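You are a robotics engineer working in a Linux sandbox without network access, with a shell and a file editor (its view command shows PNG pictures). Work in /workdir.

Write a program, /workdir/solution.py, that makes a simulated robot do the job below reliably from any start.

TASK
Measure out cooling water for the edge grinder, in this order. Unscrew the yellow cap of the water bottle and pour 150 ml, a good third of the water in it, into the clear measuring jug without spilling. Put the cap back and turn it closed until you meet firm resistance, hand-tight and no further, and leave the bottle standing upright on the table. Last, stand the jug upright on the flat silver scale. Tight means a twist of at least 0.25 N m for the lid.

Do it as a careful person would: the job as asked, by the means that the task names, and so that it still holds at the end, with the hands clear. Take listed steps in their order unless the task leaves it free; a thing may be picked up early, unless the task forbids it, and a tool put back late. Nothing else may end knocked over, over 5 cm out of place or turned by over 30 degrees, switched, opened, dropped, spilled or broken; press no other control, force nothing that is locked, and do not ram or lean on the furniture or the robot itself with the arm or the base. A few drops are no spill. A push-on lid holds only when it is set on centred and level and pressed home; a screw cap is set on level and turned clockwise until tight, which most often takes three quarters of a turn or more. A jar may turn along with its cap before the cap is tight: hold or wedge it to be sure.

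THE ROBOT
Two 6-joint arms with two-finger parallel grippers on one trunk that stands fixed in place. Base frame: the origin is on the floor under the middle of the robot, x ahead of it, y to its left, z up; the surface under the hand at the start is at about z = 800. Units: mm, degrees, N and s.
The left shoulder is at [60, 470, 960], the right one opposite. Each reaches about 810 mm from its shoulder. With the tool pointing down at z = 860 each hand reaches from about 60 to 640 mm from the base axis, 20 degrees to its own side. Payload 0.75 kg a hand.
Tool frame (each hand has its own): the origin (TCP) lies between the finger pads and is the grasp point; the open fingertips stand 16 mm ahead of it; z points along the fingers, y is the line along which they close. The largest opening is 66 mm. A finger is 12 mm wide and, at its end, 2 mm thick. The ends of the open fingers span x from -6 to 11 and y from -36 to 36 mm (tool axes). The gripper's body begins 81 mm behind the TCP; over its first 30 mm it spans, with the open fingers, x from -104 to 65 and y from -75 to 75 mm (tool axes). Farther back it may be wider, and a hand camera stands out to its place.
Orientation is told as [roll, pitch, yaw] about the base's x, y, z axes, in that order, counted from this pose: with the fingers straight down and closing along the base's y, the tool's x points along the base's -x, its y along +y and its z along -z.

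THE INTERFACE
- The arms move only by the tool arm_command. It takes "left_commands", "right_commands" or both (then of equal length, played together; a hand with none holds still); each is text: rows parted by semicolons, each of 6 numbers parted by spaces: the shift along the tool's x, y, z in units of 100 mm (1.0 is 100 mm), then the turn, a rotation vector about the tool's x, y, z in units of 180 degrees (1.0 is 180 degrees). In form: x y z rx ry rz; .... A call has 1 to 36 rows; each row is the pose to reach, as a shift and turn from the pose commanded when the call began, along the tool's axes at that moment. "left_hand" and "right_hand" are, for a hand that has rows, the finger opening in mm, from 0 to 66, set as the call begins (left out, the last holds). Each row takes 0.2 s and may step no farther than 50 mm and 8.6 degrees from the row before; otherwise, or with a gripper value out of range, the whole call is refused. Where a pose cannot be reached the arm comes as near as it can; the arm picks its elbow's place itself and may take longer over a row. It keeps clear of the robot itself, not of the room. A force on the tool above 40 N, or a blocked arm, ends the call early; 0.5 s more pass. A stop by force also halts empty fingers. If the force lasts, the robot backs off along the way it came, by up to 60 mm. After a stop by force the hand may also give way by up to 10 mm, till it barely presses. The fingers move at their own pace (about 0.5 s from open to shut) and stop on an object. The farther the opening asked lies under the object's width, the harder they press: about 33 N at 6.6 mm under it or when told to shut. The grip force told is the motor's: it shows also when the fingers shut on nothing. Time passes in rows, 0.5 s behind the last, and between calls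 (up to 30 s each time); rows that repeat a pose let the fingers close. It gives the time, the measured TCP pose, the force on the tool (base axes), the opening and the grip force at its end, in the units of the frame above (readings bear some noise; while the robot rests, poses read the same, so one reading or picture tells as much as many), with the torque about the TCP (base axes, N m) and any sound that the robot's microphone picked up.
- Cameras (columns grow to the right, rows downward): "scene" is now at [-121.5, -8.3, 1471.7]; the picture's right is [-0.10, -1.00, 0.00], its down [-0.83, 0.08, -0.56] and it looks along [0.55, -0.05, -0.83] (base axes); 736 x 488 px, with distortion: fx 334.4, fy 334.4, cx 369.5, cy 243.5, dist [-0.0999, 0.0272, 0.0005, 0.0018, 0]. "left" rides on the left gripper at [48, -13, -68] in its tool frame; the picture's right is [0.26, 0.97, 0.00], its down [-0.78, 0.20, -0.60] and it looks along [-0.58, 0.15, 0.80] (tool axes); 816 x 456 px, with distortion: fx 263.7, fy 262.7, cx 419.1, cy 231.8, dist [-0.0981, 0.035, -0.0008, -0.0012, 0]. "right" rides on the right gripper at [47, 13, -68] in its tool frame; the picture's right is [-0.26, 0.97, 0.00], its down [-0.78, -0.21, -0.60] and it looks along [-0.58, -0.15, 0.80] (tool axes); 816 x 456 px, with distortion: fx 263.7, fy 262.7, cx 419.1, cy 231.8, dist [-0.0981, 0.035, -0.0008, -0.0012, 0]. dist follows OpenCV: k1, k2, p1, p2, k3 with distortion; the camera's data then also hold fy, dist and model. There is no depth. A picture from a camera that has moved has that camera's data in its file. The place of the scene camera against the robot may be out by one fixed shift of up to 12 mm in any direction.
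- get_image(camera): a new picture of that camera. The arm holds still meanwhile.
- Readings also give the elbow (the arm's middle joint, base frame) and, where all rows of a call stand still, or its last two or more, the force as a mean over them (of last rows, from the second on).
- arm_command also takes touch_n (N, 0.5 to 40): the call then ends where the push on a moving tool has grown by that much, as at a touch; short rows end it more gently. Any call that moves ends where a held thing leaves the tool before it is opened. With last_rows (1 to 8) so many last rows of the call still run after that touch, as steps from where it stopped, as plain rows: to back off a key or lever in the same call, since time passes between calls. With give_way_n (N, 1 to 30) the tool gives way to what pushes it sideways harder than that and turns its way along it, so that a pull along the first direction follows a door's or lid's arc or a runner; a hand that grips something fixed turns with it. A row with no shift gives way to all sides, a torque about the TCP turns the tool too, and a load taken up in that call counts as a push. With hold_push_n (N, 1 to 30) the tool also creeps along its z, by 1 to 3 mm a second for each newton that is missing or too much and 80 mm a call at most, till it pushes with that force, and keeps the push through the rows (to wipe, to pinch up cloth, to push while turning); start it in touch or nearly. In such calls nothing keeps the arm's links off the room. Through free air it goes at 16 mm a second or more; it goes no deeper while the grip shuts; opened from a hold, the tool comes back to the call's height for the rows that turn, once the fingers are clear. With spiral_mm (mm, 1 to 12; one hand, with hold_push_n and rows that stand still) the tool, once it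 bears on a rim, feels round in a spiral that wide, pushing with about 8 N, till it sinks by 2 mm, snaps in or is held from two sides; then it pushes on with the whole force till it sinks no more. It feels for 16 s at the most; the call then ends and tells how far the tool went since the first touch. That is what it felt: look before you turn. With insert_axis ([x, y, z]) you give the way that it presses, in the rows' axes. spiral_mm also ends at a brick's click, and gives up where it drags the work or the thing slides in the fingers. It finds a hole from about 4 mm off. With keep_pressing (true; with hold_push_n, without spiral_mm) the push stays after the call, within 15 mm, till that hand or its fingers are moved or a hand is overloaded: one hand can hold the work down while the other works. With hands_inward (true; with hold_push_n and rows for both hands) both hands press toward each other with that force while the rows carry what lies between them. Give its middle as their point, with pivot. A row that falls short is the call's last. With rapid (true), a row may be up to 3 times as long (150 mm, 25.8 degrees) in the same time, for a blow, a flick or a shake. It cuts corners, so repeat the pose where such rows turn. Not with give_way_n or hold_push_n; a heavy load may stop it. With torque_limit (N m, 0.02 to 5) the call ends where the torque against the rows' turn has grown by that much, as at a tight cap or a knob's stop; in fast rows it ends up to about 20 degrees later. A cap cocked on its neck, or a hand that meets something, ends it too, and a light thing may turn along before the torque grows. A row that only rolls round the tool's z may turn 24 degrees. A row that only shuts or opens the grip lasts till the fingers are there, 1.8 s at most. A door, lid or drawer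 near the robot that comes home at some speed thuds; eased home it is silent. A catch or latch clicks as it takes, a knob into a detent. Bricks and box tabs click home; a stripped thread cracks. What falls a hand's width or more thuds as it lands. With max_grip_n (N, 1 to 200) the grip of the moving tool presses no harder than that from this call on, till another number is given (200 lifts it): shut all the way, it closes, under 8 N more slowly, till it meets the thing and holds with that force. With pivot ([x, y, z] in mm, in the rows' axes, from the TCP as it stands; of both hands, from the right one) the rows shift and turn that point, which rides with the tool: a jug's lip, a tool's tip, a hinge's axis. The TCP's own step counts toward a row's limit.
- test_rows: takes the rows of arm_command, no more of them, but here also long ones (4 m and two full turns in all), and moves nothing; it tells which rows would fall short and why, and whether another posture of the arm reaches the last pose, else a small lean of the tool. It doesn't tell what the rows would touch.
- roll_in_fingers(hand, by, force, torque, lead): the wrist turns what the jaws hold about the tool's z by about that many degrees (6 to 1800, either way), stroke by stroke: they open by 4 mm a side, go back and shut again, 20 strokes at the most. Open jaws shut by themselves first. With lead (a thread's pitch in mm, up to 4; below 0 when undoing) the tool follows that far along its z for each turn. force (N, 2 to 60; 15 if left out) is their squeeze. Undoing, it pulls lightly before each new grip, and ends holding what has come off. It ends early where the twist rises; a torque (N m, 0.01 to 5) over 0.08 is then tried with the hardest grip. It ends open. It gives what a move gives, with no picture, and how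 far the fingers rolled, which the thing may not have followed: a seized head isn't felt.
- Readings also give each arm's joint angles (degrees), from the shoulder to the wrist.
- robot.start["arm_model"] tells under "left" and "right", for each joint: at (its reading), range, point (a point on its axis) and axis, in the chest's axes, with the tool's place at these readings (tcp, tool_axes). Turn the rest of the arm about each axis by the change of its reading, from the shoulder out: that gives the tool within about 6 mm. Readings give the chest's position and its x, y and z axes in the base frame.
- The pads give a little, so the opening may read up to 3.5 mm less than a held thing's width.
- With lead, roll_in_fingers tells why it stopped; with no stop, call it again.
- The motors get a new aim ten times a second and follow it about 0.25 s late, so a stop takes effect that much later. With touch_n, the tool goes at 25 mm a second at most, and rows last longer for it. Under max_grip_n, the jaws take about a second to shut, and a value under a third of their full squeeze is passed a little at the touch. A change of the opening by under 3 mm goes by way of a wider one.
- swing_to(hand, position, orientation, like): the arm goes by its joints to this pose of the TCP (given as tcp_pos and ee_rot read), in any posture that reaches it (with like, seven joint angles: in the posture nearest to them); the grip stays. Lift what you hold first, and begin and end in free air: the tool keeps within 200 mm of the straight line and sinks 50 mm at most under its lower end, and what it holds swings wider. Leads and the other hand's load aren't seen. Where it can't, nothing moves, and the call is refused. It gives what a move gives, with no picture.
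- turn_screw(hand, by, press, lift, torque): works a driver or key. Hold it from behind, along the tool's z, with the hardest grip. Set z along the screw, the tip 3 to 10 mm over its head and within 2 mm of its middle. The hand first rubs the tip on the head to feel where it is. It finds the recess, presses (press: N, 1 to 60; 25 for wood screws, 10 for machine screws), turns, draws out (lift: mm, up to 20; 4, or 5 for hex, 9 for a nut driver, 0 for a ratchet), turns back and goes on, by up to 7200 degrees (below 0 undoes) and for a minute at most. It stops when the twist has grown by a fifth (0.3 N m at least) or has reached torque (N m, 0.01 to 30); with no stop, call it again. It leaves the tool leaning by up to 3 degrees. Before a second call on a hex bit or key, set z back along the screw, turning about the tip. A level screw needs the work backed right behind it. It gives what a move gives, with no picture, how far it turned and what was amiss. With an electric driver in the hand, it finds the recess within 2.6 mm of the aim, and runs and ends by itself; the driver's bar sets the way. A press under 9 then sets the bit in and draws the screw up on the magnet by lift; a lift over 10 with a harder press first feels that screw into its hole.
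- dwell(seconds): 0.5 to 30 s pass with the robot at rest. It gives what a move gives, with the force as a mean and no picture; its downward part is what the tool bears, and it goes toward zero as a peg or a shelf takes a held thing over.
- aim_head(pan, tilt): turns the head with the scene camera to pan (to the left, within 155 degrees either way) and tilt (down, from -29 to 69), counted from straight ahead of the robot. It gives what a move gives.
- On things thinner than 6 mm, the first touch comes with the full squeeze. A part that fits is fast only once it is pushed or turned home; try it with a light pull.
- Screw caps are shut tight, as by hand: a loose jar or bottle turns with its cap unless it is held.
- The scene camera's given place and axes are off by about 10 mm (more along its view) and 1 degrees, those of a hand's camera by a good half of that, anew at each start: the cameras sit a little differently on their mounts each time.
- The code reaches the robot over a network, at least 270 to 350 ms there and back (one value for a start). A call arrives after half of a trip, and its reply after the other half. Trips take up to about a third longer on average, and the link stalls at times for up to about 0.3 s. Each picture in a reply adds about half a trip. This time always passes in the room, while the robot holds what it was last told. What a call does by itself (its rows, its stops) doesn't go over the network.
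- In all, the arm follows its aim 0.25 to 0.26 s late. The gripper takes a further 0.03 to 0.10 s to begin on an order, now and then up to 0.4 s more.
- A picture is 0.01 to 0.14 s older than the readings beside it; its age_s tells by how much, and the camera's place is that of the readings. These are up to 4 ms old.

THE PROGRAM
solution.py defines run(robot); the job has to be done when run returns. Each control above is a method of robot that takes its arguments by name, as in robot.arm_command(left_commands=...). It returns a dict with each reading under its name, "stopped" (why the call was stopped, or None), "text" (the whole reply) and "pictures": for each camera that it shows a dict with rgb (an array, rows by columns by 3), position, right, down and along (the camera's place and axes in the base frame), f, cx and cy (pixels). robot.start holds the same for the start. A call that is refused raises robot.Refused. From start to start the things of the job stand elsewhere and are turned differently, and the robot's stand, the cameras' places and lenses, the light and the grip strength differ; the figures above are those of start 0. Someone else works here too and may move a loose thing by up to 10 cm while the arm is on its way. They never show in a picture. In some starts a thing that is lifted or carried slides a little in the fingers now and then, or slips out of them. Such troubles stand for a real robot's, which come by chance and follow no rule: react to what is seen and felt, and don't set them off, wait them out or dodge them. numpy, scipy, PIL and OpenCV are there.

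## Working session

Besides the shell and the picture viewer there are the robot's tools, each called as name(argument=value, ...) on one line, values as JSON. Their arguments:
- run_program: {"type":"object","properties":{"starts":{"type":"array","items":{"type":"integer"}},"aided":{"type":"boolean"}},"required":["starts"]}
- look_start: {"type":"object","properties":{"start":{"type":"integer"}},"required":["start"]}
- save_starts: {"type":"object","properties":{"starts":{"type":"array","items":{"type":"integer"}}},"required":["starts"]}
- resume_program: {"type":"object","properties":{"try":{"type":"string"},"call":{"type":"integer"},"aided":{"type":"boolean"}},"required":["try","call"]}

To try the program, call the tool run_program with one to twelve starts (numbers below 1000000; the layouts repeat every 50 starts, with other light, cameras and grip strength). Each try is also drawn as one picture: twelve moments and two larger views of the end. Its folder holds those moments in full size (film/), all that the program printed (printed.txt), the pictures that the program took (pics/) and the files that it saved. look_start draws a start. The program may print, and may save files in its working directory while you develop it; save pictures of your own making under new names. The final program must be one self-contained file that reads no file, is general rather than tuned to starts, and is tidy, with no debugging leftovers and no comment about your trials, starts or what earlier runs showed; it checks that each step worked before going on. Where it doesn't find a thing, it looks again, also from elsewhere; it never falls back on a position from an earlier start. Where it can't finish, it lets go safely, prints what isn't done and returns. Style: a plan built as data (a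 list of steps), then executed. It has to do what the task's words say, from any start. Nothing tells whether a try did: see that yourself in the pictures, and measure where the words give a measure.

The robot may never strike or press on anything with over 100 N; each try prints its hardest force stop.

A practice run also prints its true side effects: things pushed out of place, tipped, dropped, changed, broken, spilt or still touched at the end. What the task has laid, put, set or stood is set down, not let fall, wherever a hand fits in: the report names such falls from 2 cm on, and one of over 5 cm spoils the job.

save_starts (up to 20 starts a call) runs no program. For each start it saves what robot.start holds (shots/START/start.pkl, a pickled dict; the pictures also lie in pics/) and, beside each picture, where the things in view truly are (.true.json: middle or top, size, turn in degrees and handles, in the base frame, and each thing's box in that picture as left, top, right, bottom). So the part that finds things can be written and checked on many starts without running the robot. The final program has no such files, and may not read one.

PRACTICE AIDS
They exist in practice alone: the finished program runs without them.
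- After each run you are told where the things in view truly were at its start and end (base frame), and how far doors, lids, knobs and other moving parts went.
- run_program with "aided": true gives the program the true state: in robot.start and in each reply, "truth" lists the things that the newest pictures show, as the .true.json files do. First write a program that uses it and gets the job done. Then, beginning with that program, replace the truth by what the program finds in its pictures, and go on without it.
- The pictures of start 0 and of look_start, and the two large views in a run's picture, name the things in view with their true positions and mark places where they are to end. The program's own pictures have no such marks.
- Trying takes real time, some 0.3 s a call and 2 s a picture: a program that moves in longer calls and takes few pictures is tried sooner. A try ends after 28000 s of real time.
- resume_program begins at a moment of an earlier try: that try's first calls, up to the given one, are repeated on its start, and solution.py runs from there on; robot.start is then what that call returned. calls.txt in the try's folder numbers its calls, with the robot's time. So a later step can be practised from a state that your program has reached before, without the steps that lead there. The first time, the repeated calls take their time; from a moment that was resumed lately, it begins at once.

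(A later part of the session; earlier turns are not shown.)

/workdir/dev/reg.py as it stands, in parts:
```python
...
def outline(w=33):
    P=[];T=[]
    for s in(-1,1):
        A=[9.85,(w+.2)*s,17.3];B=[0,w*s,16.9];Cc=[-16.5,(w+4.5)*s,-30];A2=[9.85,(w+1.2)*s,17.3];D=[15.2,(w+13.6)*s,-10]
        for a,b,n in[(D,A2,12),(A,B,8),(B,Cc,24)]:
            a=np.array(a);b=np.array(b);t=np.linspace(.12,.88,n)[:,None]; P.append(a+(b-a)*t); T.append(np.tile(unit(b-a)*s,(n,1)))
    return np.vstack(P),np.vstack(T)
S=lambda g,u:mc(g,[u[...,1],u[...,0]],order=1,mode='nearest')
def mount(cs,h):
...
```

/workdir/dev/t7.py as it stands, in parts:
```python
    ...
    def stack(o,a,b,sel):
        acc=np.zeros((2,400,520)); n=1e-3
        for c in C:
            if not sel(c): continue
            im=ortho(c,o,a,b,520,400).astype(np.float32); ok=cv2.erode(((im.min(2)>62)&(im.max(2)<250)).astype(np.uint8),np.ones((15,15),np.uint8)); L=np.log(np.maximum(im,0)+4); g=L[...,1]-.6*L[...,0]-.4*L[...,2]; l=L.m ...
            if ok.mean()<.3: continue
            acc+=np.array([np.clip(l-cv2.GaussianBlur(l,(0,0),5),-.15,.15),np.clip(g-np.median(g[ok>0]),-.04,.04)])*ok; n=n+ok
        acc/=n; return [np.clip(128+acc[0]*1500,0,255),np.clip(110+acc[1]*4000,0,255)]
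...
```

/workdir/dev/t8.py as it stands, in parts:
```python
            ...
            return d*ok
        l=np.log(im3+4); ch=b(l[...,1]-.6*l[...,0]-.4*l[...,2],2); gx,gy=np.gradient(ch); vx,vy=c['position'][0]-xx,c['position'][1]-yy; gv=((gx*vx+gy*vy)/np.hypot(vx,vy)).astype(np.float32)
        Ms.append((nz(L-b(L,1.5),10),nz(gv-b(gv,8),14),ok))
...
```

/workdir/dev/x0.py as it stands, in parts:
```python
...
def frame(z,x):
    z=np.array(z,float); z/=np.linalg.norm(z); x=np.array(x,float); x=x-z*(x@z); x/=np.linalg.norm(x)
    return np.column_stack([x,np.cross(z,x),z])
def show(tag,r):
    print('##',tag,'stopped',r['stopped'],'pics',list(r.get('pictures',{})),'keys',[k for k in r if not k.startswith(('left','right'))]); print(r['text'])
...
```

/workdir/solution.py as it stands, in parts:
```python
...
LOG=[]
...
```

```bash
cd /workdir
cat > dev/s1_core.py <<'E'
"""Measure out 150 ml of water into the jug, close the bottle, and stand the jug on the scale.

The left hand holds the bottle from the side and the right hand works its cap from above.
Lengths are in mm and angles in degrees, in the robot's base frame.
"""
import cv2
import numpy as np
from scipy.ndimage import map_coordinates
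from scipy.optimize import brentq, least_squares
from scipy.spatial.transform import Rotation

TABLE = 800.0
WANTED_ML = 150.0

BOTTLE_RADIUS = 32.0
CAP_RADIUS = 16.0
RING_FOOT, RING_TOP = 196.3, 202.0
CAP_FOOT, CAP_TOP = 203.0, 216.0
MOUTH = 213.0

JUG_HEIGHT = 145.0
JUG_RIM, JUG_BASE, JUG_SPOUT, JUG_HANDLE = 59.2, 50.0, 71.2, 101.0

SCALE_LENGTH, SCALE_WIDTH, SCALE_HEIGHT = 220.0, 170.0, 18.0

UP = np.array([0.0, 0.0, 1.0])


class Trouble(Exception):
    """A step could not be done."""


# ---------------------------------------------------------------- geometry

def norm(v):
    return np.linalg.norm(v, axis=-1)


def unit(v):
    v = np.asarray(v, float)
    return v / np.maximum(norm(v), 1e-9)[..., None]


def turn(vector):
    return Rotation.from_rotvec(vector, degrees=True).as_matrix()


def turn_vector(matrix):
    return Rotation.from_matrix(matrix).as_rotvec(degrees=True)


def about_y(angle):
    c, s = np.cos(np.radians(angle)), np.sin(np.radians(angle))
    return np.array([[c, 0, s], [0, 1, 0], [-s, 0, c]])


def about_z(angle):
    c, s = np.cos(np.radians(angle)), np.sin(np.radians(angle))
    return np.array([[c, -s, 0], [s, c, 0], [0, 0, 1]])


def angle_between(a, b):
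    return np.degrees(np.arctan2(norm(np.cross(a, b)), np.dot(a, b)))


def turn_onto(a, b):
    """The least turn that brings direction a onto direction b."""
    return turn(unit(np.cross(a, b)) * angle_between(a, b))


def heading_of(v):
    return np.degrees(np.arctan2(v[1], v[0]))


def toward(heading):
    a = np.radians(heading)
    return np.stack([np.cos(a), np.sin(a), np.zeros_like(a)], -1)


def wrapped(angle):
    return (angle + 180) % 360 - 180


def at_height(point, z):
    return np.array([point[0], point[1], z], float)


def tool_axes(heading, dip, roll=0.0):
    """Tool axes with the fingers along a heading, dipped below the horizon."""
    return about_z(heading) @ about_y(90 + dip) @ about_z(roll)


class Pose:
    """A frame: its origin p and its axes R."""

    def __init__(self, p, R=np.eye(3)):
        self.p, self.R = np.array(p, float), R

    def __matmul__(self, other):
        if isinstance(other, Pose):
            return Pose(self @ other.p, self.R @ other.R)
        return self.p + np.asarray(other, float) @ self.R.T

    def inverse(self):
        return Pose(-self.p @ self.R, self.R.T)

    def shifted(self, shift):
        return Pose(self.p + shift, self.R)

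    def turned(self, matrix, pivot=None):
        pivot = self.p if pivot is None else pivot
        return Pose(pivot + matrix @ (self.p - pivot), matrix @ self.R)

    def nudged(self, x, pivot=None):
        return self.turned(turn(x[3:]), pivot).shifted(x[:3])

    def line_to(self, other, mm, degrees):
        shift, spin = other.p - self.p, turn_vector(other.R @ self.R.T)
        count = int(np.ceil(max(1, norm(shift) / mm, norm(spin) / degrees)))
        return [self.nudged(np.r_[shift, spin] * k / count) for k in range(1, count + 1)]


# ---------------------------------------------------------------- the arms

UPPER_ARM = np.array([59.55, 0.0, 300.0])
FOREARM, HAND = 300.0, 199.7
JOINT_LOW = np.array([-175.0, -104, 2, -175, -105, -175])
JOINT_HIGH = np.array([175.0, 70, 178, 175, 126, 175])
READ_ZERO = np.diag([-1.0, 1.0, -1.0])
OPEN = 66.0


class Arm:
    """One arm. Poses are true ones: the joints' offsets, sag and friction are allowed for."""

    def __init__(self, robot, readings, name):
        self.robot, self.readings, self.name = robot, readings, name
        self.side = 1 if name == "right" else -1
        self.shoulder = np.array([60.0, -470.0 * self.side, 960.0])
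        camera_axes = np.array([[-0.256 * self.side, -0.7757, -0.5769],
                                [0.9667, -0.2054 * self.side, -0.1528 * self.side],
                                [0.0, -0.5968, 0.8024]])
        self.mount = Pose([47.7, 12.5 * self.side, -67.5], turn(turn_vector(camera_axes)))
        self.offsets = np.zeros(6)
        self.load = 0.0
        self.adopt()

    def links(self, q):
        """The tool's pose, and a point on each joint's axis with that axis."""
        waist = about_z(self.side * q[0])
        elbow = self.shoulder + waist @ about_y(q[1]) @ UPPER_ARM
        forearm = waist @ about_y(q[1] + q[2]) @ about_z(self.side * q[3])
        wrist = elbow + forearm[:, 2] * FOREARM
        R = forearm @ about_y(q[4]) @ about_z(self.side * q[5])
        points = [self.shoulder, self.shoulder, elbow, wrist, wrist, wrist]
        axes = [self.side * UP, waist[:, 1], waist[:, 1], self.side * forearm[:, 2], forearm[:, 1], self.side * R[:, 2]]
        return Pose(wrist + R[:, 2] * HAND, R), np.array(points), np.array(axes)

    def forward(self, q):
        return self.links(q)[0]

    def solve(self, pose, near=None):
        """Joint angles for a pose; beyond its reach the arm is left stretched."""
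        wrist = pose.p - pose.R[:, 2] * HAND - self.shoulder
        upper = norm(UPPER_ARM)
        span = np.clip(norm(wrist), 20, upper + FOREARM - 1e-6)
        crook = np.degrees(np.arctan2(UPPER_ARM[0], UPPER_ARM[2]))
        raised = np.degrees(np.arccos((upper ** 2 + span ** 2 - FOREARM ** 2) / (2 * upper * span)))
        bent = np.degrees(np.arccos((upper ** 2 + FOREARM ** 2 - span ** 2) / (2 * upper * FOREARM)))
        waist = heading_of(wrist)
        shoulder, elbow = angle_between(UP, wrist) - raised - crook, 180 - bent + crook
        M = (about_z(waist) @ about_y(shoulder + elbow)).T @ pose.R
        postures = [np.array([self.side * waist, shoulder, elbow, self.side * heading_of(flip * M[:, 2]),
                              flip * angle_between(UP, M[:, 2]), self.side * heading_of([-flip * M[2, 0], flip * M[2, 1]])])
                    for flip in (1, -1)]
        return min(postures, key=lambda q: abs(q[3]) if near is None else abs(q - near).sum())

    def slack(self, pose):
        """Degrees to spare before a joint's end, a stretched elbow or a straight wrist."""
        q = self.solve(pose)
        return min((q - JOINT_LOW).min() - 6, (JOINT_HIGH - q).min() - 6, q[2] - 30, abs(q[4]) - 12)

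    def call(self, control, **arguments):
        reply = getattr(self.robot, control)(**arguments)
        self.readings.update(reply)
        return reply

    @property
    def width(self):
        return self.readings[self.name + "_gripper_width"]

    @property
    def force(self):
        return np.array(self.readings[self.name + "_contact_force"])

    @property
    def joints(self):
        return np.delete(self.readings[self.name + "_joint angles"], 2) + self.offsets

    @property
    def pose(self):
        rounding = self.readings[self.name + "_tcp_pos"] - self.forward(self.joints - self.offsets).p
        return self.forward(self.joints).shifted(rounding)

    def softness(self, q):
        """By how much each joint sags, and by how much friction holds it back."""
        tool, points, axes = self.links(q)
        upper, fore, hand = np.cross(np.diff([*points[1:4], tool.p], axis=0), -UP) @ axes[1] / 1000
        levers = (np.cross(tool.p - points, -UP) * axes).sum(1) / 1000
        shoulder, elbow = upper + fore + 0.2 * hand, fore + hand
        carried = self.load * levers * np.array([0, 0.22, 0.13, 1.3, 0.5, 0])
        sag = np.array([0, 3.28 * shoulder - 0.125, 0.255 + 0.2 * elbow, 3.4 * levers[3], 0.115 + 0.96 * levers[4], 0])
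        friction = np.array([0.13, 0.375 + 1.68 * shoulder, 0.285 + 0.5 * elbow, 0.15, 0.2 + 0.32 * levers[4], 0.2])
        return sag + carried, friction + 0.5 * abs(carried)

    def aim_for(self, q, way=0.0):
        """The pose to command so that joints moving in these ways (-1, 0, 1) come to q."""
        sag, friction = self.softness(q)
        return self.forward(q - self.offsets - sag + way * friction)

    def adopt(self):
        """Go on from where the arm stands, after a move whose end was not ours to choose."""
        self.goal = self.joints
        self.aim = self.aim_for(self.goal)

    def send(self, aims, grip=None, **options):
        """Command these poses in turn; gives why the arm stopped early, or None."""
        rows = []
        for aim in aims:
            rows += (rows[-1] if rows else self.aim).line_to(aim, 48, 8.3)
        if grip is not None:
            options[self.name + "_hand"] = float(grip)
        for first in range(0, len(rows), 36):
            part = rows[first:first + 36]
            steps = [self.aim.inverse() @ row for row in part]
            text = "; ".join(" ".join(f"{v:.5f}" for v in np.r_[s.p / 100, turn_vector(s.R) / 180]) for s in steps)
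            stopped = self.call("arm_command", **{self.name + "_commands": text}, **options)["stopped"]
            self.aim = part[-1]
            if stopped:
                self.adopt()
                return stopped
        return None

    def follow_joints(self, postures, **options):
        aims = []
        for q in postures:
            aims.append(self.aim_for(q, np.clip((q - self.goal) / 0.04, -1, 1)))
            self.goal = q
        return self.send(aims + [aims[-1]] * 2 + [self.aim_for(self.goal)], **options)

    def follow(self, poses, **options):
        postures = [self.goal]
        for pose in poses:
            postures.append(self.solve(pose, postures[-1]))
        return self.follow_joints(postures[1:], **options)

    def move(self, *poses, mm=22.0, degrees=4.5, **options):
        """Go along straight lines through the poses, at most so far in each fifth of a second."""
        path = [self.forward(self.goal)]
        for pose in poses:
            path += path[-1].line_to(pose, mm, degrees)
        return self.follow(path[1:], **options)

    def sweep(self, pose, **options):
        """Go to a pose by turning all joints evenly."""
        q = self.solve(pose)
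        count = int(np.ceil(max(2, (abs(q - self.goal) / [3, 4, 5, 7, 7, 7]).max())))
        return self.follow_joints(np.linspace(self.goal, q, count + 1)[1:], **options)

    def settle(self, pose=None, mm=0.8, degrees=0.4, tries=4):
        """Creep up to a pose until the readings show that the tool is there."""
        pose = pose or self.forward(self.goal)
        self.goal = self.solve(pose, self.goal)
        extra = way = np.zeros(6)
        for _ in range(tries):
            now = self.pose
            if norm(now.p - pose.p) < mm and norm(turn_vector(now.R @ pose.R.T)) < degrees:
                return True
            error = self.goal - self.solve(now, self.goal)
            before, way = way, np.sign(error) * (abs(error) > [0.04, 0.06, 0.06, 0.12, 0.12, 0.1])
            extra = np.where(way * before > 0, extra + np.clip(error, -0.6, 0.6), 0)
            if self.send([self.aim_for(self.goal + extra, 0.85 * way)] * 3 + [self.aim_for(self.goal)]):
                break
        return False

    def swing(self, pose):
        """Go to a pose in free air, and so know anew what is commanded."""
        q = self.solve(pose)
        aim = self.aim_for(q)
        angles = Rotation.from_matrix(aim.R @ READ_ZERO).as_euler("xyz", degrees=True)
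        reply = self.call("swing_to", hand=self.name, position=aim.p.tolist(), orientation=angles.tolist(),
                          like=np.insert(q, 2, 0).tolist())
        self.goal, self.aim = q, aim
        if reply["stopped"]:
            self.adopt()

    def grip(self, width, rows=4, **options):
        return self.send([self.aim] * rows, grip=width, **options)

    def look(self):
        picture = self.robot.get_image(camera=self.name)["pictures"][self.name]
        return View(picture, self.pose @ self.mount)


E
cat > dev/s2_see.py <<'E'
# ---------------------------------------------------------------- pictures

def blur(image, sigma):
    return cv2.GaussianBlur(image, (0, 0), sigma)


def blur_within(image, mask, sigma):
    return blur(image * mask, sigma) / (blur(mask, sigma) + 1e-3)


def shrunk(mask, size):
    return cv2.erode(mask.astype(np.float32), np.ones((size, size), np.uint8))


def sample(image, pixels):
    return map_coordinates(image, [pixels[..., 1], pixels[..., 0]], order=1, mode="nearest")


class View:
    """A picture with the pose of its camera (axes: right, down, along)."""

    def __init__(self, picture, pose=None):
        self.picture = picture
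        self.rgb = picture["rgb"]
        axes = np.column_stack([picture["right"], picture["down"], picture["along"]])
        self.pose = pose or Pose(picture["position"], turn(turn_vector(axes)))
        self.focal = np.array([picture["f"], picture.get("fy", picture["f"])], float)
        self.centre = np.array([picture["cx"], picture["cy"]], float)
        self.dist = np.array(picture.get("dist", np.zeros(5)), float)

    def seen_from(self, pose):
        return View(self.picture, pose)

    def distort(self, xy):
        k1, k2, p1, p2, k3 = self.dist
        x, y = xy[..., 0], xy[..., 1]
        r2 = x * x + y * y
        gain = 1 + r2 * (k1 + r2 * (k2 + r2 * k3))
        return np.stack([x * gain + 2 * p1 * x * y + p2 * (r2 + 2 * x * x),
                         y * gain + 2 * p2 * x * y + p1 * (r2 + 2 * y * y)], -1)

    def project(self, points):
        local = self.pose.inverse() @ points
        xy = np.clip(local[..., :2] / np.maximum(local[..., 2:], 1e-3), -4, 4)
        return self.centre + self.focal * self.distort(xy)

    def rays(self, pixels):
        xy = seen = (np.asarray(pixels, float) - self.centre) / self.focal
        for _ in range(12):
            xy = xy + 0.7 * (seen - self.distort(xy))
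        return unit(np.concatenate([xy, np.ones_like(xy[..., :1])], -1)) @ self.pose.R.T

    def on_level(self, pixels, z):
        rays = self.rays(pixels)
        return self.pose.p + rays * (z - self.pose.p[2]) / rays[..., 2:]

    def inside(self, pixels, border=3):
        return ((pixels > border) & (pixels < np.array(self.rgb.shape[1::-1]) - 1 - border)).all(-1)

    def plan(self, grid, z):
        """The picture laid onto a level grid at height z, and where it shows lit things."""
        pixels = self.project(grid.points(z, fine=2)).astype(np.float32)
        image = cv2.remap(self.rgb.astype(np.float32), pixels[..., 0], pixels[..., 1], cv2.INTER_CUBIC)
        image = blur(image.clip(0), 0.9)[::2, ::2]
        return image, shrunk((image.mean(2) > 62) & (image.max(2) < 250), 5)


class Grid:
    """A level raster whose rows run along x and whose columns run along y."""

    def __init__(self, low, high, step):
        self.low, self.step = np.array(low[:2], float), step
        self.shape = tuple(((np.array(high[:2]) - self.low) / step).round().astype(int))

    def place(self, cells, z):
        xy = self.low + self.step * np.asarray(cells, float)
        return np.concatenate([xy, np.full_like(xy[..., :1], z)], -1)

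    def points(self, z, fine=1):
        return self.place(np.moveaxis(np.indices(np.multiply(self.shape, fine)), 0, -1) / fine, z)


def edge_points(view, corners, counts):
    """Pixels along each side of a line through corners, with that side's normals."""
    points, normals = [], []
    for a, b, count in zip(corners, corners[1:], counts):
        line = a + (b - a) * np.linspace(0.12, 0.88, count)[:, None]
        pixels = view.project(line)
        points.append(pixels)
        normals.append(unit(view.project(line + 0.1 * unit(b - a)) - pixels)[:, ::-1] * [-1, 1])
    return np.vstack(points), np.vstack(normals)


def fit_outline(images, outlines, spread, reaches, least_step, start=None):
    """Fit parameters so that outlines(x) lie where the images fall along the outlines' normals.

    Gives the parameters and the share of the outlines' points that then lie on an edge.
    """
    x = np.zeros(len(spread)) if start is None else start
    for reach in reaches:
        offsets = np.arange(-reach, reach + 0.01, 0.1)
        edges = []
        for image, (points, normals) in zip(images, outlines(x)):
            probes = points[:, None] + offsets[:, None] * normals[:, None]
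            fall = sample(image, probes - normals[:, None]) - sample(image, probes + normals[:, None])
            edges.append((points + offsets[fall.argmax(1), None] * normals, normals, fall.max(1) > least_step))
        targets, normals, found = (np.concatenate(part) for part in zip(*edges))

        def misses(y):
            points = np.vstack([outline[0] for outline in outlines(y)])
            return ((points - targets) * normals).sum(1) * found

        loss = "soft_l1" if reach == reaches[0] else "cauchy"
        x = least_squares(lambda y: np.r_[misses(y) / 0.5, y / spread], x, loss=loss).x
    return x, np.mean(found & (abs(misses(x)) < 1))


# ---------------------------------------------------------------- calibration

TABLE_GRID = Grid((180, -540), (1000, 600), 2.0)
FINGERTIP = np.array([4.0, 0.0, 15.5])


def finger_edges(view, width=OPEN):
    """The outline of both fingers near their tips, in a view whose pose is given in the tool's frame."""
    edges = []
    for side in (-1, 1):
        corners = np.array([[14.0, 13.6, -11.8], [8.6, 1.2, 15.6], [8.6, 0.2, 15.6], [-1.3, 0, 15.2], [-17.8, 4.5, -31.8]])
        corners[:, 1] = 0.45 + side * (corners[:, 1] + width / 2)
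        points, normals = edge_points(view, corners, (12, 0, 8, 24))
        edges.append((points, side * normals))
    return tuple(np.vstack(part) for part in zip(*edges))


def find_mount(arm, views):
    """The camera's true seat on the hand, from where the open fingers show in its pictures."""
    darkness = -blur(np.mean([view.rgb.mean(2).clip(0, 130) for view in views], 0), 1)

    def outlines(x):
        return [finger_edges(views[0].seen_from(arm.mount.nudged(x)))]

    def contrast(x):
        points, normals = outlines(x)[0]
        return (sample(darkness, points - 6 * normals) - sample(darkness, points + 6 * normals)).clip(-30, 30).mean()

    shifts = np.arange(-15.0, 16, 3)
    start = max((np.array([x, y, z, 0, 0, 0]) for x in shifts for y in shifts for z in shifts[::2]), key=contrast)
    x, share = fit_outline([darkness], outlines, np.array([8, 8, 8, 0.4, 0.4, 0.4]), (12, 5, 3), 3, start)
    if share < 0.6:
        raise Trouble(f"the {arm.name} camera does not show its fingers")
    return arm.mount.nudged(x)


def table_grain(view):
    """The felt's grain in a view, laid onto the table and of even contrast, and where it shows."""
    image, mask = view.plan(TABLE_GRID, TABLE)
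    light = np.log(image.mean(2) + 5)
    grain = light - blur_within(light, mask, 3)
    return grain * mask / np.sqrt(blur_within(grain * grain, mask, 4) + 1e-5), mask


def match_grain(grain, reference, reach, least, half=16):
    """Pairs of grid cells at which two pictures of the table show the same patch."""
    pairs = []
    edge = half + reach
    for i in range(edge, TABLE_GRID.shape[0] - edge, 18):
        for j in range(edge, TABLE_GRID.shape[1] - edge, 18):
            patch = np.s_[i - half:i + half + 1, j - half:j + half + 1]
            if grain[1][patch].mean() < 0.9 or reference[1][patch].mean() < 0.8:
                continue
            around = reference[0][i - edge:i + edge + 1, j - edge:j + edge + 1]
            likeness = cv2.matchTemplate(around, grain[0][patch], cv2.TM_CCORR) / (2 * half + 1) ** 2
            a, b = np.unravel_index(likeness.argmax(), likeness.shape)
            if likeness[a, b] > least and 0 < min(a, b) and max(a, b) < 2 * reach:
                pairs.append([[i, j], np.array([i, j]) - reach + summit(likeness, (a, b))])
    return np.array(pairs).reshape(-1, 2, 2)


def summit(values, cell):
    """The place of a peak between the cells of an array."""
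    place = np.array(cell, float)
    for axis, step in enumerate(np.eye(len(cell), dtype=int)):
        before, after = (values[tuple((cell + way * step) % values.shape)] for way in (-1, 1))
        place[axis] += 0.5 * (before - after) / min(before + after - 2 * values[tuple(cell)], -1e-9)
    return place


def register(view, reference):
    """Place a view by the table's grain. Gives the placed view, its pixels and their table points, or None."""
    best, pairs = view, np.zeros((0, 2, 2))
    for spin in (0, 3.5, -3.5, 7, -7, 10.5, -10.5):
        spun = view.seen_from(view.pose.turned(about_z(spin)))
        found = match_grain(table_grain(spun), reference, 30, 0.2)
        if len(found) >= 8:
            agreed = cv2.findHomography(found[:, 0].copy(), found[:, 1].copy(), cv2.RANSAC, 1.5)[1].ravel() > 0
            if agreed.sum() > len(pairs):
                best, pairs = spun, found[agreed]
        if len(pairs) > 30:
            break
    for again in (False, True, True):
        if again:
            pairs = match_grain(table_grain(best), reference, 4, 0.3)
        if len(pairs) < (20 if again else 8):
            return None
        pixels, points = best.project(TABLE_GRID.place(pairs[:, 0], TABLE)), TABLE_GRID.place(pairs[:, 1], TABLE)

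        def misses(x):
            return np.r_[(best.seen_from(best.pose.nudged(x)).project(points) - pixels).ravel() / 0.3, x[:3] / 30, x[3:] / 8]

        best = best.seen_from(best.pose.nudged(least_squares(misses, np.zeros(6), loss="cauchy" if again else "soft_l1").x))
    good = norm(best.project(points) - pixels) < 0.8
    return best, pixels[good], points[good]


def calibrate(scene, arms, sightings):
    """Find the joints' offsets and the cameras' true seats; gives the scene camera's true pose.

    A sighting holds an arm, its joint readings, pixels of its camera and the scene's pixels for the same table points.
    """
    def misses(x):
        eye = scene.seen_from(scene.pose.nudged(x[:6]))
        result = []
        for arm, joints, pixels, scene_pixels in sightings:
            y = x[6 + 12 * arms.index(arm):][:12]
            camera = arm.forward(joints + y[:6]) @ arm.mount.nudged(y[6:], FINGERTIP)
            local = camera.inverse() @ eye.on_level(scene_pixels, TABLE)
            result.append(250 * (unit(local) - pixels).ravel())
        return np.r_[np.concatenate(result), x / spread]

    spread = np.array([6, 6, 8, 0.8, 0.8, 0.8] + [0.5, 0.3, 0.4, 3, 3, 3, 0.3, 0.3, 0.3, 0.15, 0.15, 0.15] * len(arms))
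    x = least_squares(misses, np.zeros(len(spread)), x_scale=spread).x
    for arm, y in zip(arms, x[6:].reshape(-1, 12)):
        arm.offsets = y[:6]
        arm.goal = arm.goal + y[:6]
        arm.mount = arm.mount.nudged(y[6:], FINGERTIP)
    note('calib', x[:6], x[6:18], x[18:], 'rms', np.std(misses(x)))
    return scene.pose.nudged(x[:6])


# ---------------------------------------------------------------- the yellow cap and ring

def yellowness(view):
    rgb = view.rgb.astype(np.float32)
    lit = rgb[(rgb.min(2) > 70) & (rgb.max(2) < 240)]
    cast = np.median(lit / lit.mean(1, keepdims=True), 0) if len(lit) > 500 else np.ones(3)
    rgb = blur(rgb / cast.astype(np.float32), 0.7)
    excess = np.minimum(rgb[..., 0], 1.25 * rgb[..., 1]) - rgb[..., 2]
    return excess, excess / (rgb.max(2) + 25)


def yellow_spots(view, least_area=25):
    """The middle and area of each yellow spot, the largest first."""
    mask = cv2.morphologyEx((yellowness(view)[1] > 0.4).astype(np.uint8), cv2.MORPH_CLOSE, np.ones((3, 3), np.uint8))
    _, _, stats, middles = cv2.connectedComponentsWithStats(mask)
    spots = [(middle, area) for middle, area in zip(middles[1:], stats[1:, cv2.CC_STAT_AREA]) if area >= least_area]
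    return sorted(spots, key=lambda spot: -spot[1])


def drum_outline(view, middle, axis, radius, height):
    """Pixels and outward normals of a cylinder's outline."""
    eye = view.pose.p - middle
    near = eye - axis * (eye @ axis)
    edge = np.arccos(min(radius / max(norm(near), 1e-6), 0.95))
    near, across = unit(near), unit(np.cross(axis, near))
    arcs = []
    for end in (1, -1):
        facing = end * (eye @ axis) > height / 2
        angles = np.linspace(edge, 2 * np.pi - edge, 26) if facing else np.linspace(-edge, edge, 26)
        arcs.append((angles[2:-2], np.full(22, end * height / 2)))
    arcs += [(np.full(8, side * edge), np.linspace(-0.38, 0.38, 8) * height) for side in (1, -1)]
    lines = [view.project(middle + radius * (np.cos(a)[:, None] * near + np.sin(a)[:, None] * across) + z[:, None] * axis)
             for a, z in arcs]
    points = np.vstack(lines)
    normals = unit(np.vstack([np.gradient(line, axis=0) for line in lines]))[:, ::-1] * [-1, 1]
    return points, normals * np.sign(((points - view.project(middle)) * normals).sum(1))[:, None]


def fit_yellow(views, guess, axis, height, spread, within=60.0):
    """The middle of a yellow cylinder as wide as the cap, near a guess; None where it does not show."""
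    spread = np.broadcast_to(spread, 3).astype(float)
    sights = []
    for view in views:
        rays = [view.rays(middle) for middle, _ in yellow_spots(view)]
        rays = [ray for ray in rays if norm(np.cross(ray, guess - view.pose.p)) < within]
        sights += [(view, ray) for ray in rays[:1]]
    if not sights:
        return None
    start = least_squares(lambda x: np.concatenate([np.cross(ray, guess + x - view.pose.p) for view, ray in sights] + [x / spread]),
                          np.zeros(3)).x
    images = [yellowness(view)[0] for view, _ in sights]

    def outlines(x):
        return [drum_outline(view, guess + x, axis, CAP_RADIUS - 0.2, height) for view, _ in sights]

    x, share = max((fit_outline(images, outlines, spread, (14, 7, 3), 12, first) for first in (start, np.zeros(3))),
                   key=lambda fit: fit[1])
    note('  yellow', guess + x, 'moved', x, 'share', round(share, 2), len(sights))
    return guess + x if share > 0.3 else None


E
cat > dev/devtail.py <<'E'

# ---- dev
import pickle, time
np.set_printoptions(precision=1,suppress=True,linewidth=200)
TRUTH={}; LOG=[]; STATE={}
def note(*a): print('[%d %.0f]'%(len(LOG),STATE.get('clock',0)),*[round(float(x),2) if isinstance(x,(float,np.floating)) else x for x in a])
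class Spy:
    def __init__(s,r):
        s._r=r; s.start=r.start; s.Refused=r.Refused; STATE.update({k:v for k,v in r.start.items() if k.startswith(('left_','right_','clock'))})
        for t in r.start.get('truth',[]): TRUTH[t['name']]=t
    def __getattr__(s,n):
        def f(**kw):
            r=getattr(s._r,n)(**kw); STATE.update({k:v for k,v in r.items() if k.startswith(('left_','right_','clock'))})
            tr=[t for t in r.get('truth',[]) if 'squa' not in t['name']]
            for t in tr: TRUTH[t['name']]=t
            LOG.append(dict(name=n,kw=kw,text=r['text'],stopped=r['stopped'],state=dict(STATE),truth=tr))
            ex=[l for l in r['text'].split('\n') if not l.startswith(('left_','right_','chest','head','clock','taken')) and 'joints allow' not in l]
            if ex: note('   >',n,ex)
            return r
        return f
def tell(a,tag=''):
    g=a.forward(a.goal); note(tag,a.name,a.pose.p,'err',a.pose.p-g.p,turn_vector(a.pose.R@g.R.T),'q',a.joints.round(),'F',a.force,a.readings[a.name+'_moment'],'w',a.width,a.readings[a.name+'_finger_force'])
def truth(*names):
    for n in names:
        if n in TRUTH: note('  TRUE',{k:v for k,v in TRUTH[n].items() if k not in('size','handles')})
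KEEP={}
def keep(k,v): KEEP.setdefault(k,[]).append((len(LOG),v))
_run=globals().get('main') or run
def run(robot):
    t=time.process_time()
    try: _run(Spy(robot))
    finally: pickle.dump((LOG,KEEP),open('log.pkl','wb')); print('cpu',round(time.process_time()-t))
E
cat > dev/build.sh <<'E'
#!/bin/bash
cd /workdir; cat dev/s1_core.py dev/s2_see.py $(ls dev/s2b_*.py dev/s3_job.py 2>/dev/null) $1 dev/devtail.py > solution.py; python3 -m py_compile solution.py
E
chmod +x dev/build.sh
cat > dev/x5.py <<'E'
def aimed(arm,target,place,roll=0,lead=8):
    d=np.array(target)-place; return Pose(place,tool_axes(heading_of(d),angle_between(d,UP)-90,roll)@about_y(lead))
def main(robot):
    rd=dict(robot.start); L,R=arms=[Arm(robot,rd,n) for n in('left','right')]
    for a in arms: a.swing(Pose([300,-a.side*480,1160],tool_axes(0,90)))
    robot.aim_head(pan=3,tilt=47); ps=[robot.get_image(camera='scene')['pictures']['scene'] for k in range(2)]
    scene=View(dict(ps[0],rgb=np.mean([p['rgb'] for p in ps],0))); ref=table_grain(scene); S=[]
    for a in arms:
        V=[]
        for hd,r,z,lean,dip,roll in [(25,380,1170,-20,70,-25),(45,480,1150,15,85,40),(62,420,1130,20,55,-10),(45,330,1100,0,100,0)]:
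            hd*=a.side; a.sweep(Pose(at_height(a.shoulder+toward(hd)*r,z),about_z(hd)@turn([-lean*a.side,0,0])@tool_axes(0,dip,roll*a.side))); tell(a); V.append((a.look(),a.joints,a.pose))
        a.mount=find_mount(a,[v[0] for v in V])
        for v,q,p in V:
            g=register(v.seen_from(p@a.mount),ref)
            if g: k=np.linspace(0,len(g[1])-1,40).astype(int); S.append((a,q,g[0].rays(g[1][k])@g[0].pose.R,scene.project(g[2][k]))); note(len(g[1]))
        if a is L: a.sweep(Pose([300,380,1160],tool_axes(-20,60)))
    scene=scene.seen_from(calibrate(scene,arms,S)); ref=table_grain(scene)
    keep('cal',dict(scene=(scene.pose.p,scene.pose.R),**{a.name:(a.offsets,a.mount.p,a.mount.R) for a in arms}))
    def sc(): return View(robot.get_image(camera='scene')['pictures']['scene'],scene.pose)
    zc=TABLE+(RING_FOOT+CAP_TOP)/2; H=CAP_TOP-RING_FOOT
    c=[scene.on_level(m,zc) for m,_ in yellow_spots(scene)]; c=[p for p in c if p[1]>-200][0]
    c=fit_yellow([scene],c,UP,H,[20,20,.01]); truth('lid')
    R.sweep(Pose([250,-330,1200],tool_axes(35,85)))
    hd=heading_of(c-L.shoulder); A=tool_axes(hd,0); over=lambda z:Pose(at_height(c+toward(hd)*12,z),A)
    L.sweep(over(1120)); L.move(over(1020)); tell(L); L.settle(); tell(L,'settled')
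    c=fit_yellow([L.look()],c,UP,H,20); truth('lid')
    L.move(over(975),mm=10); tell(L); L.settle(); tell(L,'settled'); fit_yellow([L.look()],c,UP,H,20)
    L.move(over(900),mm=8); tell(L); L.settle(); tell(L,'settled'); fit_yellow([L.look()],c,UP,H,20); truth('water bottle')
    L.grip(0); tell(L,'grip');  c1=fit_yellow([L.look()],c,UP,H,20); truth('water bottle')
    inhand=L.pose.inverse()@c
    L.move(over(1080),mm=12); st=np.array([300,-110,1020.]); A=tool_axes(heading_of(st-L.shoulder),0)
    L.move(Pose(st+UP*60,A),Pose(st,A)); tell(L); L.settle(); tell(L,'station'); c=L.pose@inhand; note('expect',c)
    fit_yellow([L.look()],c,UP,H,20); fit_yellow([sc()],c,UP,H,[20,20,.01]); truth('water bottle','lid')
    B=tool_axes(heading_of(st-R.shoulder),90)
    R.move(Pose(c+UP*50-toward(heading_of(st-R.shoulder))*30,B)); R.settle(); tell(R); v=R.look(); c=fit_yellow([v],c,UP,H,20)
    g=register(v,ref)
    if g: note('reg',g[0].pose.p-v.pose.p,turn_vector(g[0].pose.R@v.pose.R.T),len(g[1]))
    R.move(Pose(c+UP*32,B),mm=8); R.settle(); tell(R); c=fit_yellow([R.look()],c,UP,H,20)
    R.move(Pose(c+UP*10,B),mm=6); R.settle(); tell(R); fit_yellow([R.look()],c,UP,H,20); truth('water bottle','lid')
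    R.grip(0); tell(R); tell(L); R.look(); sc(); truth('water bottle','lid')
    for k in range(3):
        r=R.call('roll_in_fingers',hand='right',by=-360,force=30,lead=-3); R.adopt(); tell(R); tell(L); R.look(); L.look(); sc(); truth('water bottle','lid')
        if R.width<34: break
E
dev/build.sh dev/x5.py
```

```text
(no output)
```

run_program(starts=[0], aided=true)

```text
start 0: the program ran to its end; ended at 183 s after 70 calls; force stops 0; side effects: water is still touched; water/cap is still touched; picture: runs/007_start0/film.png
truly, at the start (base frame, mm): water bottle middle [448.0, 159.0, 906.0], turned 11.0 degrees; measuring jug middle [475.0, -30.0, 872.0], turned 0.0 degrees; bench scale pan top [408.0, -190.0, 818.0], turned -90.0 degrees; lid middle [448.0, 159.0, 1010.0], turned 10.0 degrees; bench scale tare button middle [304.0, -245.0, 819.0], slid to -0.0 (shut 0.0, open 2.0); bench scale middle [390.0, -190.0, 809.0], turned -90.0 degrees; top square of the stack middle [625.0, 316.0, 973.0], turned -89.0 degrees; stacked glass square middle [627.0, 315.0, 968.0], turned -90.0 degrees; stacked glass square middle [624.0, 317.0, 963.0], turned -90.0 degrees; stacked glass square middle [624.0, 316.0, 958.0], turned -90.0 degrees; stacked glass square middle [624.0, 314.0, 953.0], turned -89.0 degrees; stacked glass square middle [624.0, 315.0, 948.0], turned -89.0 degrees; stacked glass square middle [624.0, 316.0, 943.0], turned -89.0 degrees; stacked glass square middle [622.0, 315.0, 938.0], turned -89.0 degrees; stacked glass square middle [623.0, 316.0, 933.0], turned -89.0 degrees; tenth square from the top of the stack middle [623.0, 316.0, 928.0], turned -89.0 degrees
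truly, at the end (base frame, mm): water bottle middle [296.0, -85.0, 1010.0], turned -16.0 degrees; measuring jug middle [475.0, -30.0, 872.0], turned 0.0 degrees; bench scale pan top [408.0, -190.0, 818.0], turned -90.0 degrees; lid middle [295.0, -85.0, 1115.0], turned 109.0 degrees; bench scale middle [390.0, -190.0, 809.0], turned -90.0 degrees; bench scale tare button middle [304.0, -245.0, 819.0], slid to -0.0 (shut 0.0, open 2.0); first square of the single glass strip middle [252.0, -347.0, 802.0], turned -91.0 degrees; second square of the single glass strip middle [361.0, -349.0, 802.0], turned -91.0 degrees; third square of the single glass strip middle [470.0, -351.0, 802.0], turned -91.0 degrees; fourth square of the single glass strip middle [579.0, -352.0, 802.0], turned -91.0 degrees
truly, parts that move: bench scale tare button slides from 0 (shut) to 2 (open) mm: -0 at the start, -0 to -0 on the way, -0 at the end
ntre': [293.0, -89.0, 1021.0], 'yaw': -16.0, 'tilt': 2, 'foot_top_z': [913.0, 1128.0]}
[49 106]   TRUE {'name': 'lid', 'centre': [292.0, -86.0, 1124.0], 'yaw': -16.0, 'tilt': 2, 'foot_top_z': [1117.0, 1131.0]}
[54 118]  right [ 279.2 -123.9 1175.5] err [0.4 0.3 0.3] [ 0.2 -0.  -0.2] q [ 58.  18.  43.   0. 119.   1.] F [ 0.1 -2.7 -3.1] [-0.05, 0.02, 0.06] w 66.0 0.0
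[55 118]   yellow [ 292.6  -83.9 1109.9] moved [ -2.8  15.2 -15.3] share 0.8 1
[55 118] reg [1.  0.4 1.6] [0.  0.1 0. ] 228
[60 129]  right [ 292.7  -82.9 1141.8] err [ 0.1  1.  -0.2] [ 0.2 -0.   0.3] q [ 59.  26.  37.   0. 117.   2.] F [10.4 17.7 14.5] [-0.34, 0.21, 0.03] w 66.0 0.1
[61 129]   yellow [ 291.6  -86.5 1112.5] moved [-1.  -2.6  2.6] share 0.67 1
[62 132]  right [ 291.1  -86.5 1122.3] err [-0.6 -0.  -0.2] [ 0.1 -0.1 -0. ] q [ 59.  22.  48.  -0. 110.   3.] F [5.  8.8 5.1] [-0.21, 0.16, 0.03] w 66.0 0.0
[63 132]   yellow [ 292.   -86.5 1113.2] moved [ 0.4 -0.   0.7] share 0.72 1
[63 132]   TRUE {'name': 'water bottle', 'centre': [293.0, -88.0, 1018.0], 'yaw': -16.0, 'tilt': 1, 'foot_top_z': [911.0, 1126.0]}
[63 132]   TRUE {'name': 'lid', 'centre': [292.0, -86.0, 1122.0], 'yaw': -16.0, 'tilt': 1, 'foot_top_z': [1115.0, 1129.0]}
[64 135]  right [ 291.3  -86.4 1122.3] err [-0.4  0.1 -0.2] [ 0.1 -0.2  0. ] q [ 59.  22.  48.  -0. 110.   3.] F [ 6.7 10.6  7.2] [-0.42, 0.08, 0.08] w 30.0 32.9
[64 135]  left [ 299.3 -109.1 1014.1] err [-0.7  0.9 -5.9] [ 0.7  0.3 -0. ] q [ 67.  27. 101.  -0. -37.   0.] F [-1.3 -0.6 -3.3] [-0.02, 0.06, 0.01] w 53.0 30.7
[66 135]   TRUE {'name': 'water bottle', 'centre': [293.0, -88.0, 1018.0], 'yaw': -16.0, 'tilt': 1, 'foot_top_z': [911.0, 1126.0]}
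[66 135]   TRUE {'name': 'lid', 'centre': [292.0, -85.0, 1122.0], 'yaw': -16.0, 'tilt': 1, 'foot_top_z': [1115.0, 1129.0]}
[67 181]    > roll_in_fingers ['fingers rolled: -128.0', 'strokes: 6', 'stopped: the arm has no room for the strokes']
[67 181]  right [ 291.4  -89.3 1123. ] err [-0.2  0.2 -0.1] [0. 0. 0.] q [  59.   22.   48.   -1.  111. -171.] F [-4.3 -8.5 -3.9] [0.4, -0.25, -0.01] w 30.2 33.3
[67 181]  left [ 302.  -106.7 1005.8] err [  2.    3.3 -14.2] [2.  0.7 0.3] q [ 67.  27. 101.  -0. -36.  -0.] F [-0.7  0.3 -0.6] [-0.02, -0.01, 0.06] w 53.0 30.1
[70 181]   TRUE {'name': 'water bottle', 'centre': [296.0, -85.0, 1010.0], 'yaw': -16.0, 'tilt': 0, 'foot_top_z': [903.0, 1117.0]}
[70 181]   TRUE {'name': 'lid', 'centre': [295.0, -85.0, 1115.0], 'yaw': 109.0, 'tilt': 0, 'foot_top_z': [1108.0, 1121.0]}
cpu 10
```

```bash
cd /workdir; head -n -14 runs/007_start0/printed.txt | cut -c1-260
```

```text
[6 11]  left [ 404.4  309.1 1169.6] err [ 0.  -0.3 -0.4] [-0.2  0.  -0. ] q [ 13.  -6.  80.  23.  89. -30.] F [ 5.7 -0.6  5.2] [0.03, 0.39, -0.2] w 66.0 0.1
[8 16]  left [ 399.3  130.4 1153.7] err [-0.1 -0.2  3.7] [-0.3 -0.2  0.1] q [ 51.  34.  21. -18. 120.  36.] F [-10.8  11.3 -12.5] [-0.22, -0.34, 0.01] w 66.0 0.0
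[10 21]  left [ 256.5  100.6 1132.5] err [-0.7  1.4  2.5] [-0.1 -0.3 -0.2] q [ 72. -10.  96. -26.  62.  -0.] F [-0.3  3.2 -3.1] [-0.21, -0.12, -0.09] w 66.0 0.1
[12 25]  left [ 292.9  236.1 1099.9] err [-0.4 -0.6 -0.1] [-0.1  0.2 -0. ] q [ 45.   2.  81.   0. 108.   0.] F [ 0.3 -0.8  0.2] [0.03, 0.16, 0.01] w 66.0 0.0
[13 25] 234
[13 25] 163
[13 25] 231
[13 25] 284
[15 35]  right [ 404.2 -308.1 1170.4] err [-0.2  1.3  0.4] [ 0.2 -0.2  0.2] q [ 14.  -6.  80.  23.  89. -30.] F [-2.1  1.5 -4.1] [0.0, -0.39, -0.2] w 66.0 0.0
[17 40]  right [ 398.2 -131.6 1154.3] err [-1.2 -1.   4.3] [ 0.4 -0.1  0.1] q [ 51.  33.  23. -18. 119.  36.] F [2.6 3.3 4.3] [-0.24, 0.22, -0.05] w 66.0 0.1
[19 45]  right [ 258.  -100.6 1130.8] err [ 0.8 -1.4  0.8] [-0.1 -0.2  0.2] q [ 72.  -9.  96. -25.  62.  -1.] F [0.9 2.4 0.1] [0.01, -0.12, 0.06] w 66.0 0.1
[21 49]  right [ 293.2 -237.1 1100.2] err [-0.1 -0.4  0.2] [-0.1  0.   0.1] q [ 45.   1.  81.  -0. 107.   0.] F [1.1 1.7 1.3] [-0.25, 0.3, -0.01] w 66.0 0.1
[22 49] 286
[22 49] 201
[22 49] 196
[22 49] 221
[22 49] calib [ 1.2 10.6 -3.8  0.5  0.2 -0.9] [ 0.6 -0.2  0.5  0.7 -2.2 -0.6 -0.1  0.   0.1  0.1 -0.   0. ] [-0.3  0.2 -0.  -0.8  1.7  4.8  0.1 -0.  -0.2  0.  -0.1  0. ] rms 0.26
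[22 49]   yellow [ 450.5  155.1 1006.1] moved [ 1.1  0.1 -0. ] share 0.7 1
[22 49]   TRUE {'name': 'lid', 'centre': [448.0, 159.0, 1010.0], 'yaw': 10.0, 'tilt': 0, 'foot_top_z': [1003.0, 1016.0]}
[25 63]  left [ 458.7  148.1 1019.1] err [-1.1  0.5 -0.9] [ 0.3  0.1 -0.2] q [ 39.  10. 128.  -0. -48.   0.] F [-2.5 -0.2 -6. ] [-0.27, -0.28, 0.04] w 66.0 0.0
[29 70] settled left [ 460.   147.3 1021. ] err [ 0.1 -0.2  1. ] [-0.1 -0.4 -0.1] q [ 39.  11. 127.  -0. -49.  -0.] F [-1.9  1.1 -3.1] [-0.21, -0.31, 0.0] w 66.0 0.0
[30 70]   yellow [ 452.5  152.6 1007.8] moved [ 2.  -2.6  1.7] share 0.43 1
[30 70]   TRUE {'name': 'lid', 'centre': [448.0, 159.0, 1010.0], 'yaw': 10.0, 'tilt': 0, 'foot_top_z': [1003.0, 1016.0]}
[31 73]  left [461.9 144.7 973.6] err [ 0.  -0.4 -1.4] [0.2 0.2 0.2] q [ 39.  19. 128.   1. -56.  -0.] F [ 4.1 -4.  -5.8] [-0.3, -0.25, 0.08] w 66.0 0.1
[35 80] settled left [461.7 144.9 975. ] err [-0.1 -0.1  0. ] [ 0.2 -0.1 -0.1] q [ 39.  19. 128.   0. -57.  -0.] F [ 0.4 -1.9 -3.8] [-0.23, -0.28, 0.03] w 66.0 0.0
[36 80]   yellow [ 449.3  154.2 1003. ] moved [-3.2  1.6 -4.8] share 0.52 1
[37 84]  left [462.5 145.1 898.9] err [ 0.7  0.1 -1.1] [ 0.3 -0.   0.1] q [ 39.  33. 127.   0. -69.  -0.] F [ 1.5 -0.3 -5.8] [-0.2, -0.31, -0.08] w 66.0 0.1
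[38 86] settled left [462.4 145.2 899.6] err [ 0.6  0.1 -0.4] [-0.1 -0.1  0.2] q [ 39.  33. 127.   0. -70.  -0.] F [-0.5  0.8  0.5] [0.15, 0.19, -0.02] w 66.0 0.1
[39 86]   yellow [ 451.6  153.2 1012.5] moved [-0.9  0.6  4.6] share 0.28 1
[39 86]   TRUE {'name': 'water bottle', 'centre': [448.0, 159.0, 906.0], 'yaw': 11.0, 'tilt': 0, 'foot_top_z': [800.0, 1013.0]}
[40 89] grip left [462.1 144.5 900. ] err [ 0.3 -0.6  0. ] [-0.1 -0.2  0. ] q [ 39.  33. 127.   0. -70.  -0.] F [-1.2 -1.2 -0.2] [-0.08, -0.12, 0.11] w 54.0 32.7
[41 89]   yellow [ 452.7  153.5 1017.8] moved [ 0.2  0.9 10. ] share 0.28 1
[41 89]   TRUE {'name': 'water bottle', 'centre': [448.0, 160.0, 907.0], 'yaw': 11.0, 'tilt': 0, 'foot_top_z': [800.0, 1013.0]}
[43 99]  left [ 299.5 -110.3 1010.5] err [-0.5 -0.3 -9.5] [ 1.   0.3 -0.2] q [ 67.  27. 100.  -0. -37.   0.] F [ 0.  -0.4 -5.8] [-0.27, -0.18, -0.05] w 53.0 30.0
[47 106] station left [ 299.5 -110.  1017.3] err [-0.5 -0.  -2.7] [ 0.2  0.1 -0.1] q [ 68.  27. 100.  -0. -37.   0.] F [ 1.1 -3.3 -4.3] [-0.5, -0.15, 0.05] w 53.0 30.2
[47 106] expect [ 295.4  -99.2 1125.2]
[48 106]   yellow [ 282.3  -84.6 1153.8] moved [-13.1  14.5  28.6] share 0.12 1
[49 106]   yellow [ 287.7  -86.2 1125.2] moved [-7.7 13.  -0. ] share 0.5 1
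[49 106]   TRUE {'name': 'water bottle', 'centre': [293.0, -89.0, 1021.0], 'yaw': -16.0, 'tilt': 2, 'foot_top_z': [913.0, 1128.0]}
[49 106]   TRUE {'name': 'lid', 'centre': [292.0, -86.0, 1124.0], 'yaw': -16.0, 'tilt': 2, 'foot_top_z': [1117.0, 1131.0]}
[54 118]  right [ 279.2 -123.9 1175.5] err [0.4 0.3 0.3] [ 0.2 -0.  -0.2] q [ 58.  18.  43.   0. 119.   1.] F [ 0.1 -2.7 -3.1] [-0.05, 0.02, 0.06] w 66.0 0.0
[55 118]   yellow [ 292.6  -83.9 1109.9] moved [ -2.8  15.2 -15.3] share 0.8 1
[55 118] reg [1.  0.4 1.6] [0.  0.1 0. ] 228
[60 129]  right [ 292.7  -82.9 1141.8] err [ 0.1  1.  -0.2] [ 0.2 -0.   0.3] q [ 59.  26.  37.   0. 117.   2.] F [10.4 17.7 14.5] [-0.34, 0.21, 0.03] w 66.0 0.1
[61 129]   yellow [ 291.6  -86.5 1112.5] moved [-1.  -2.6  2.6] share 0.67 1
```

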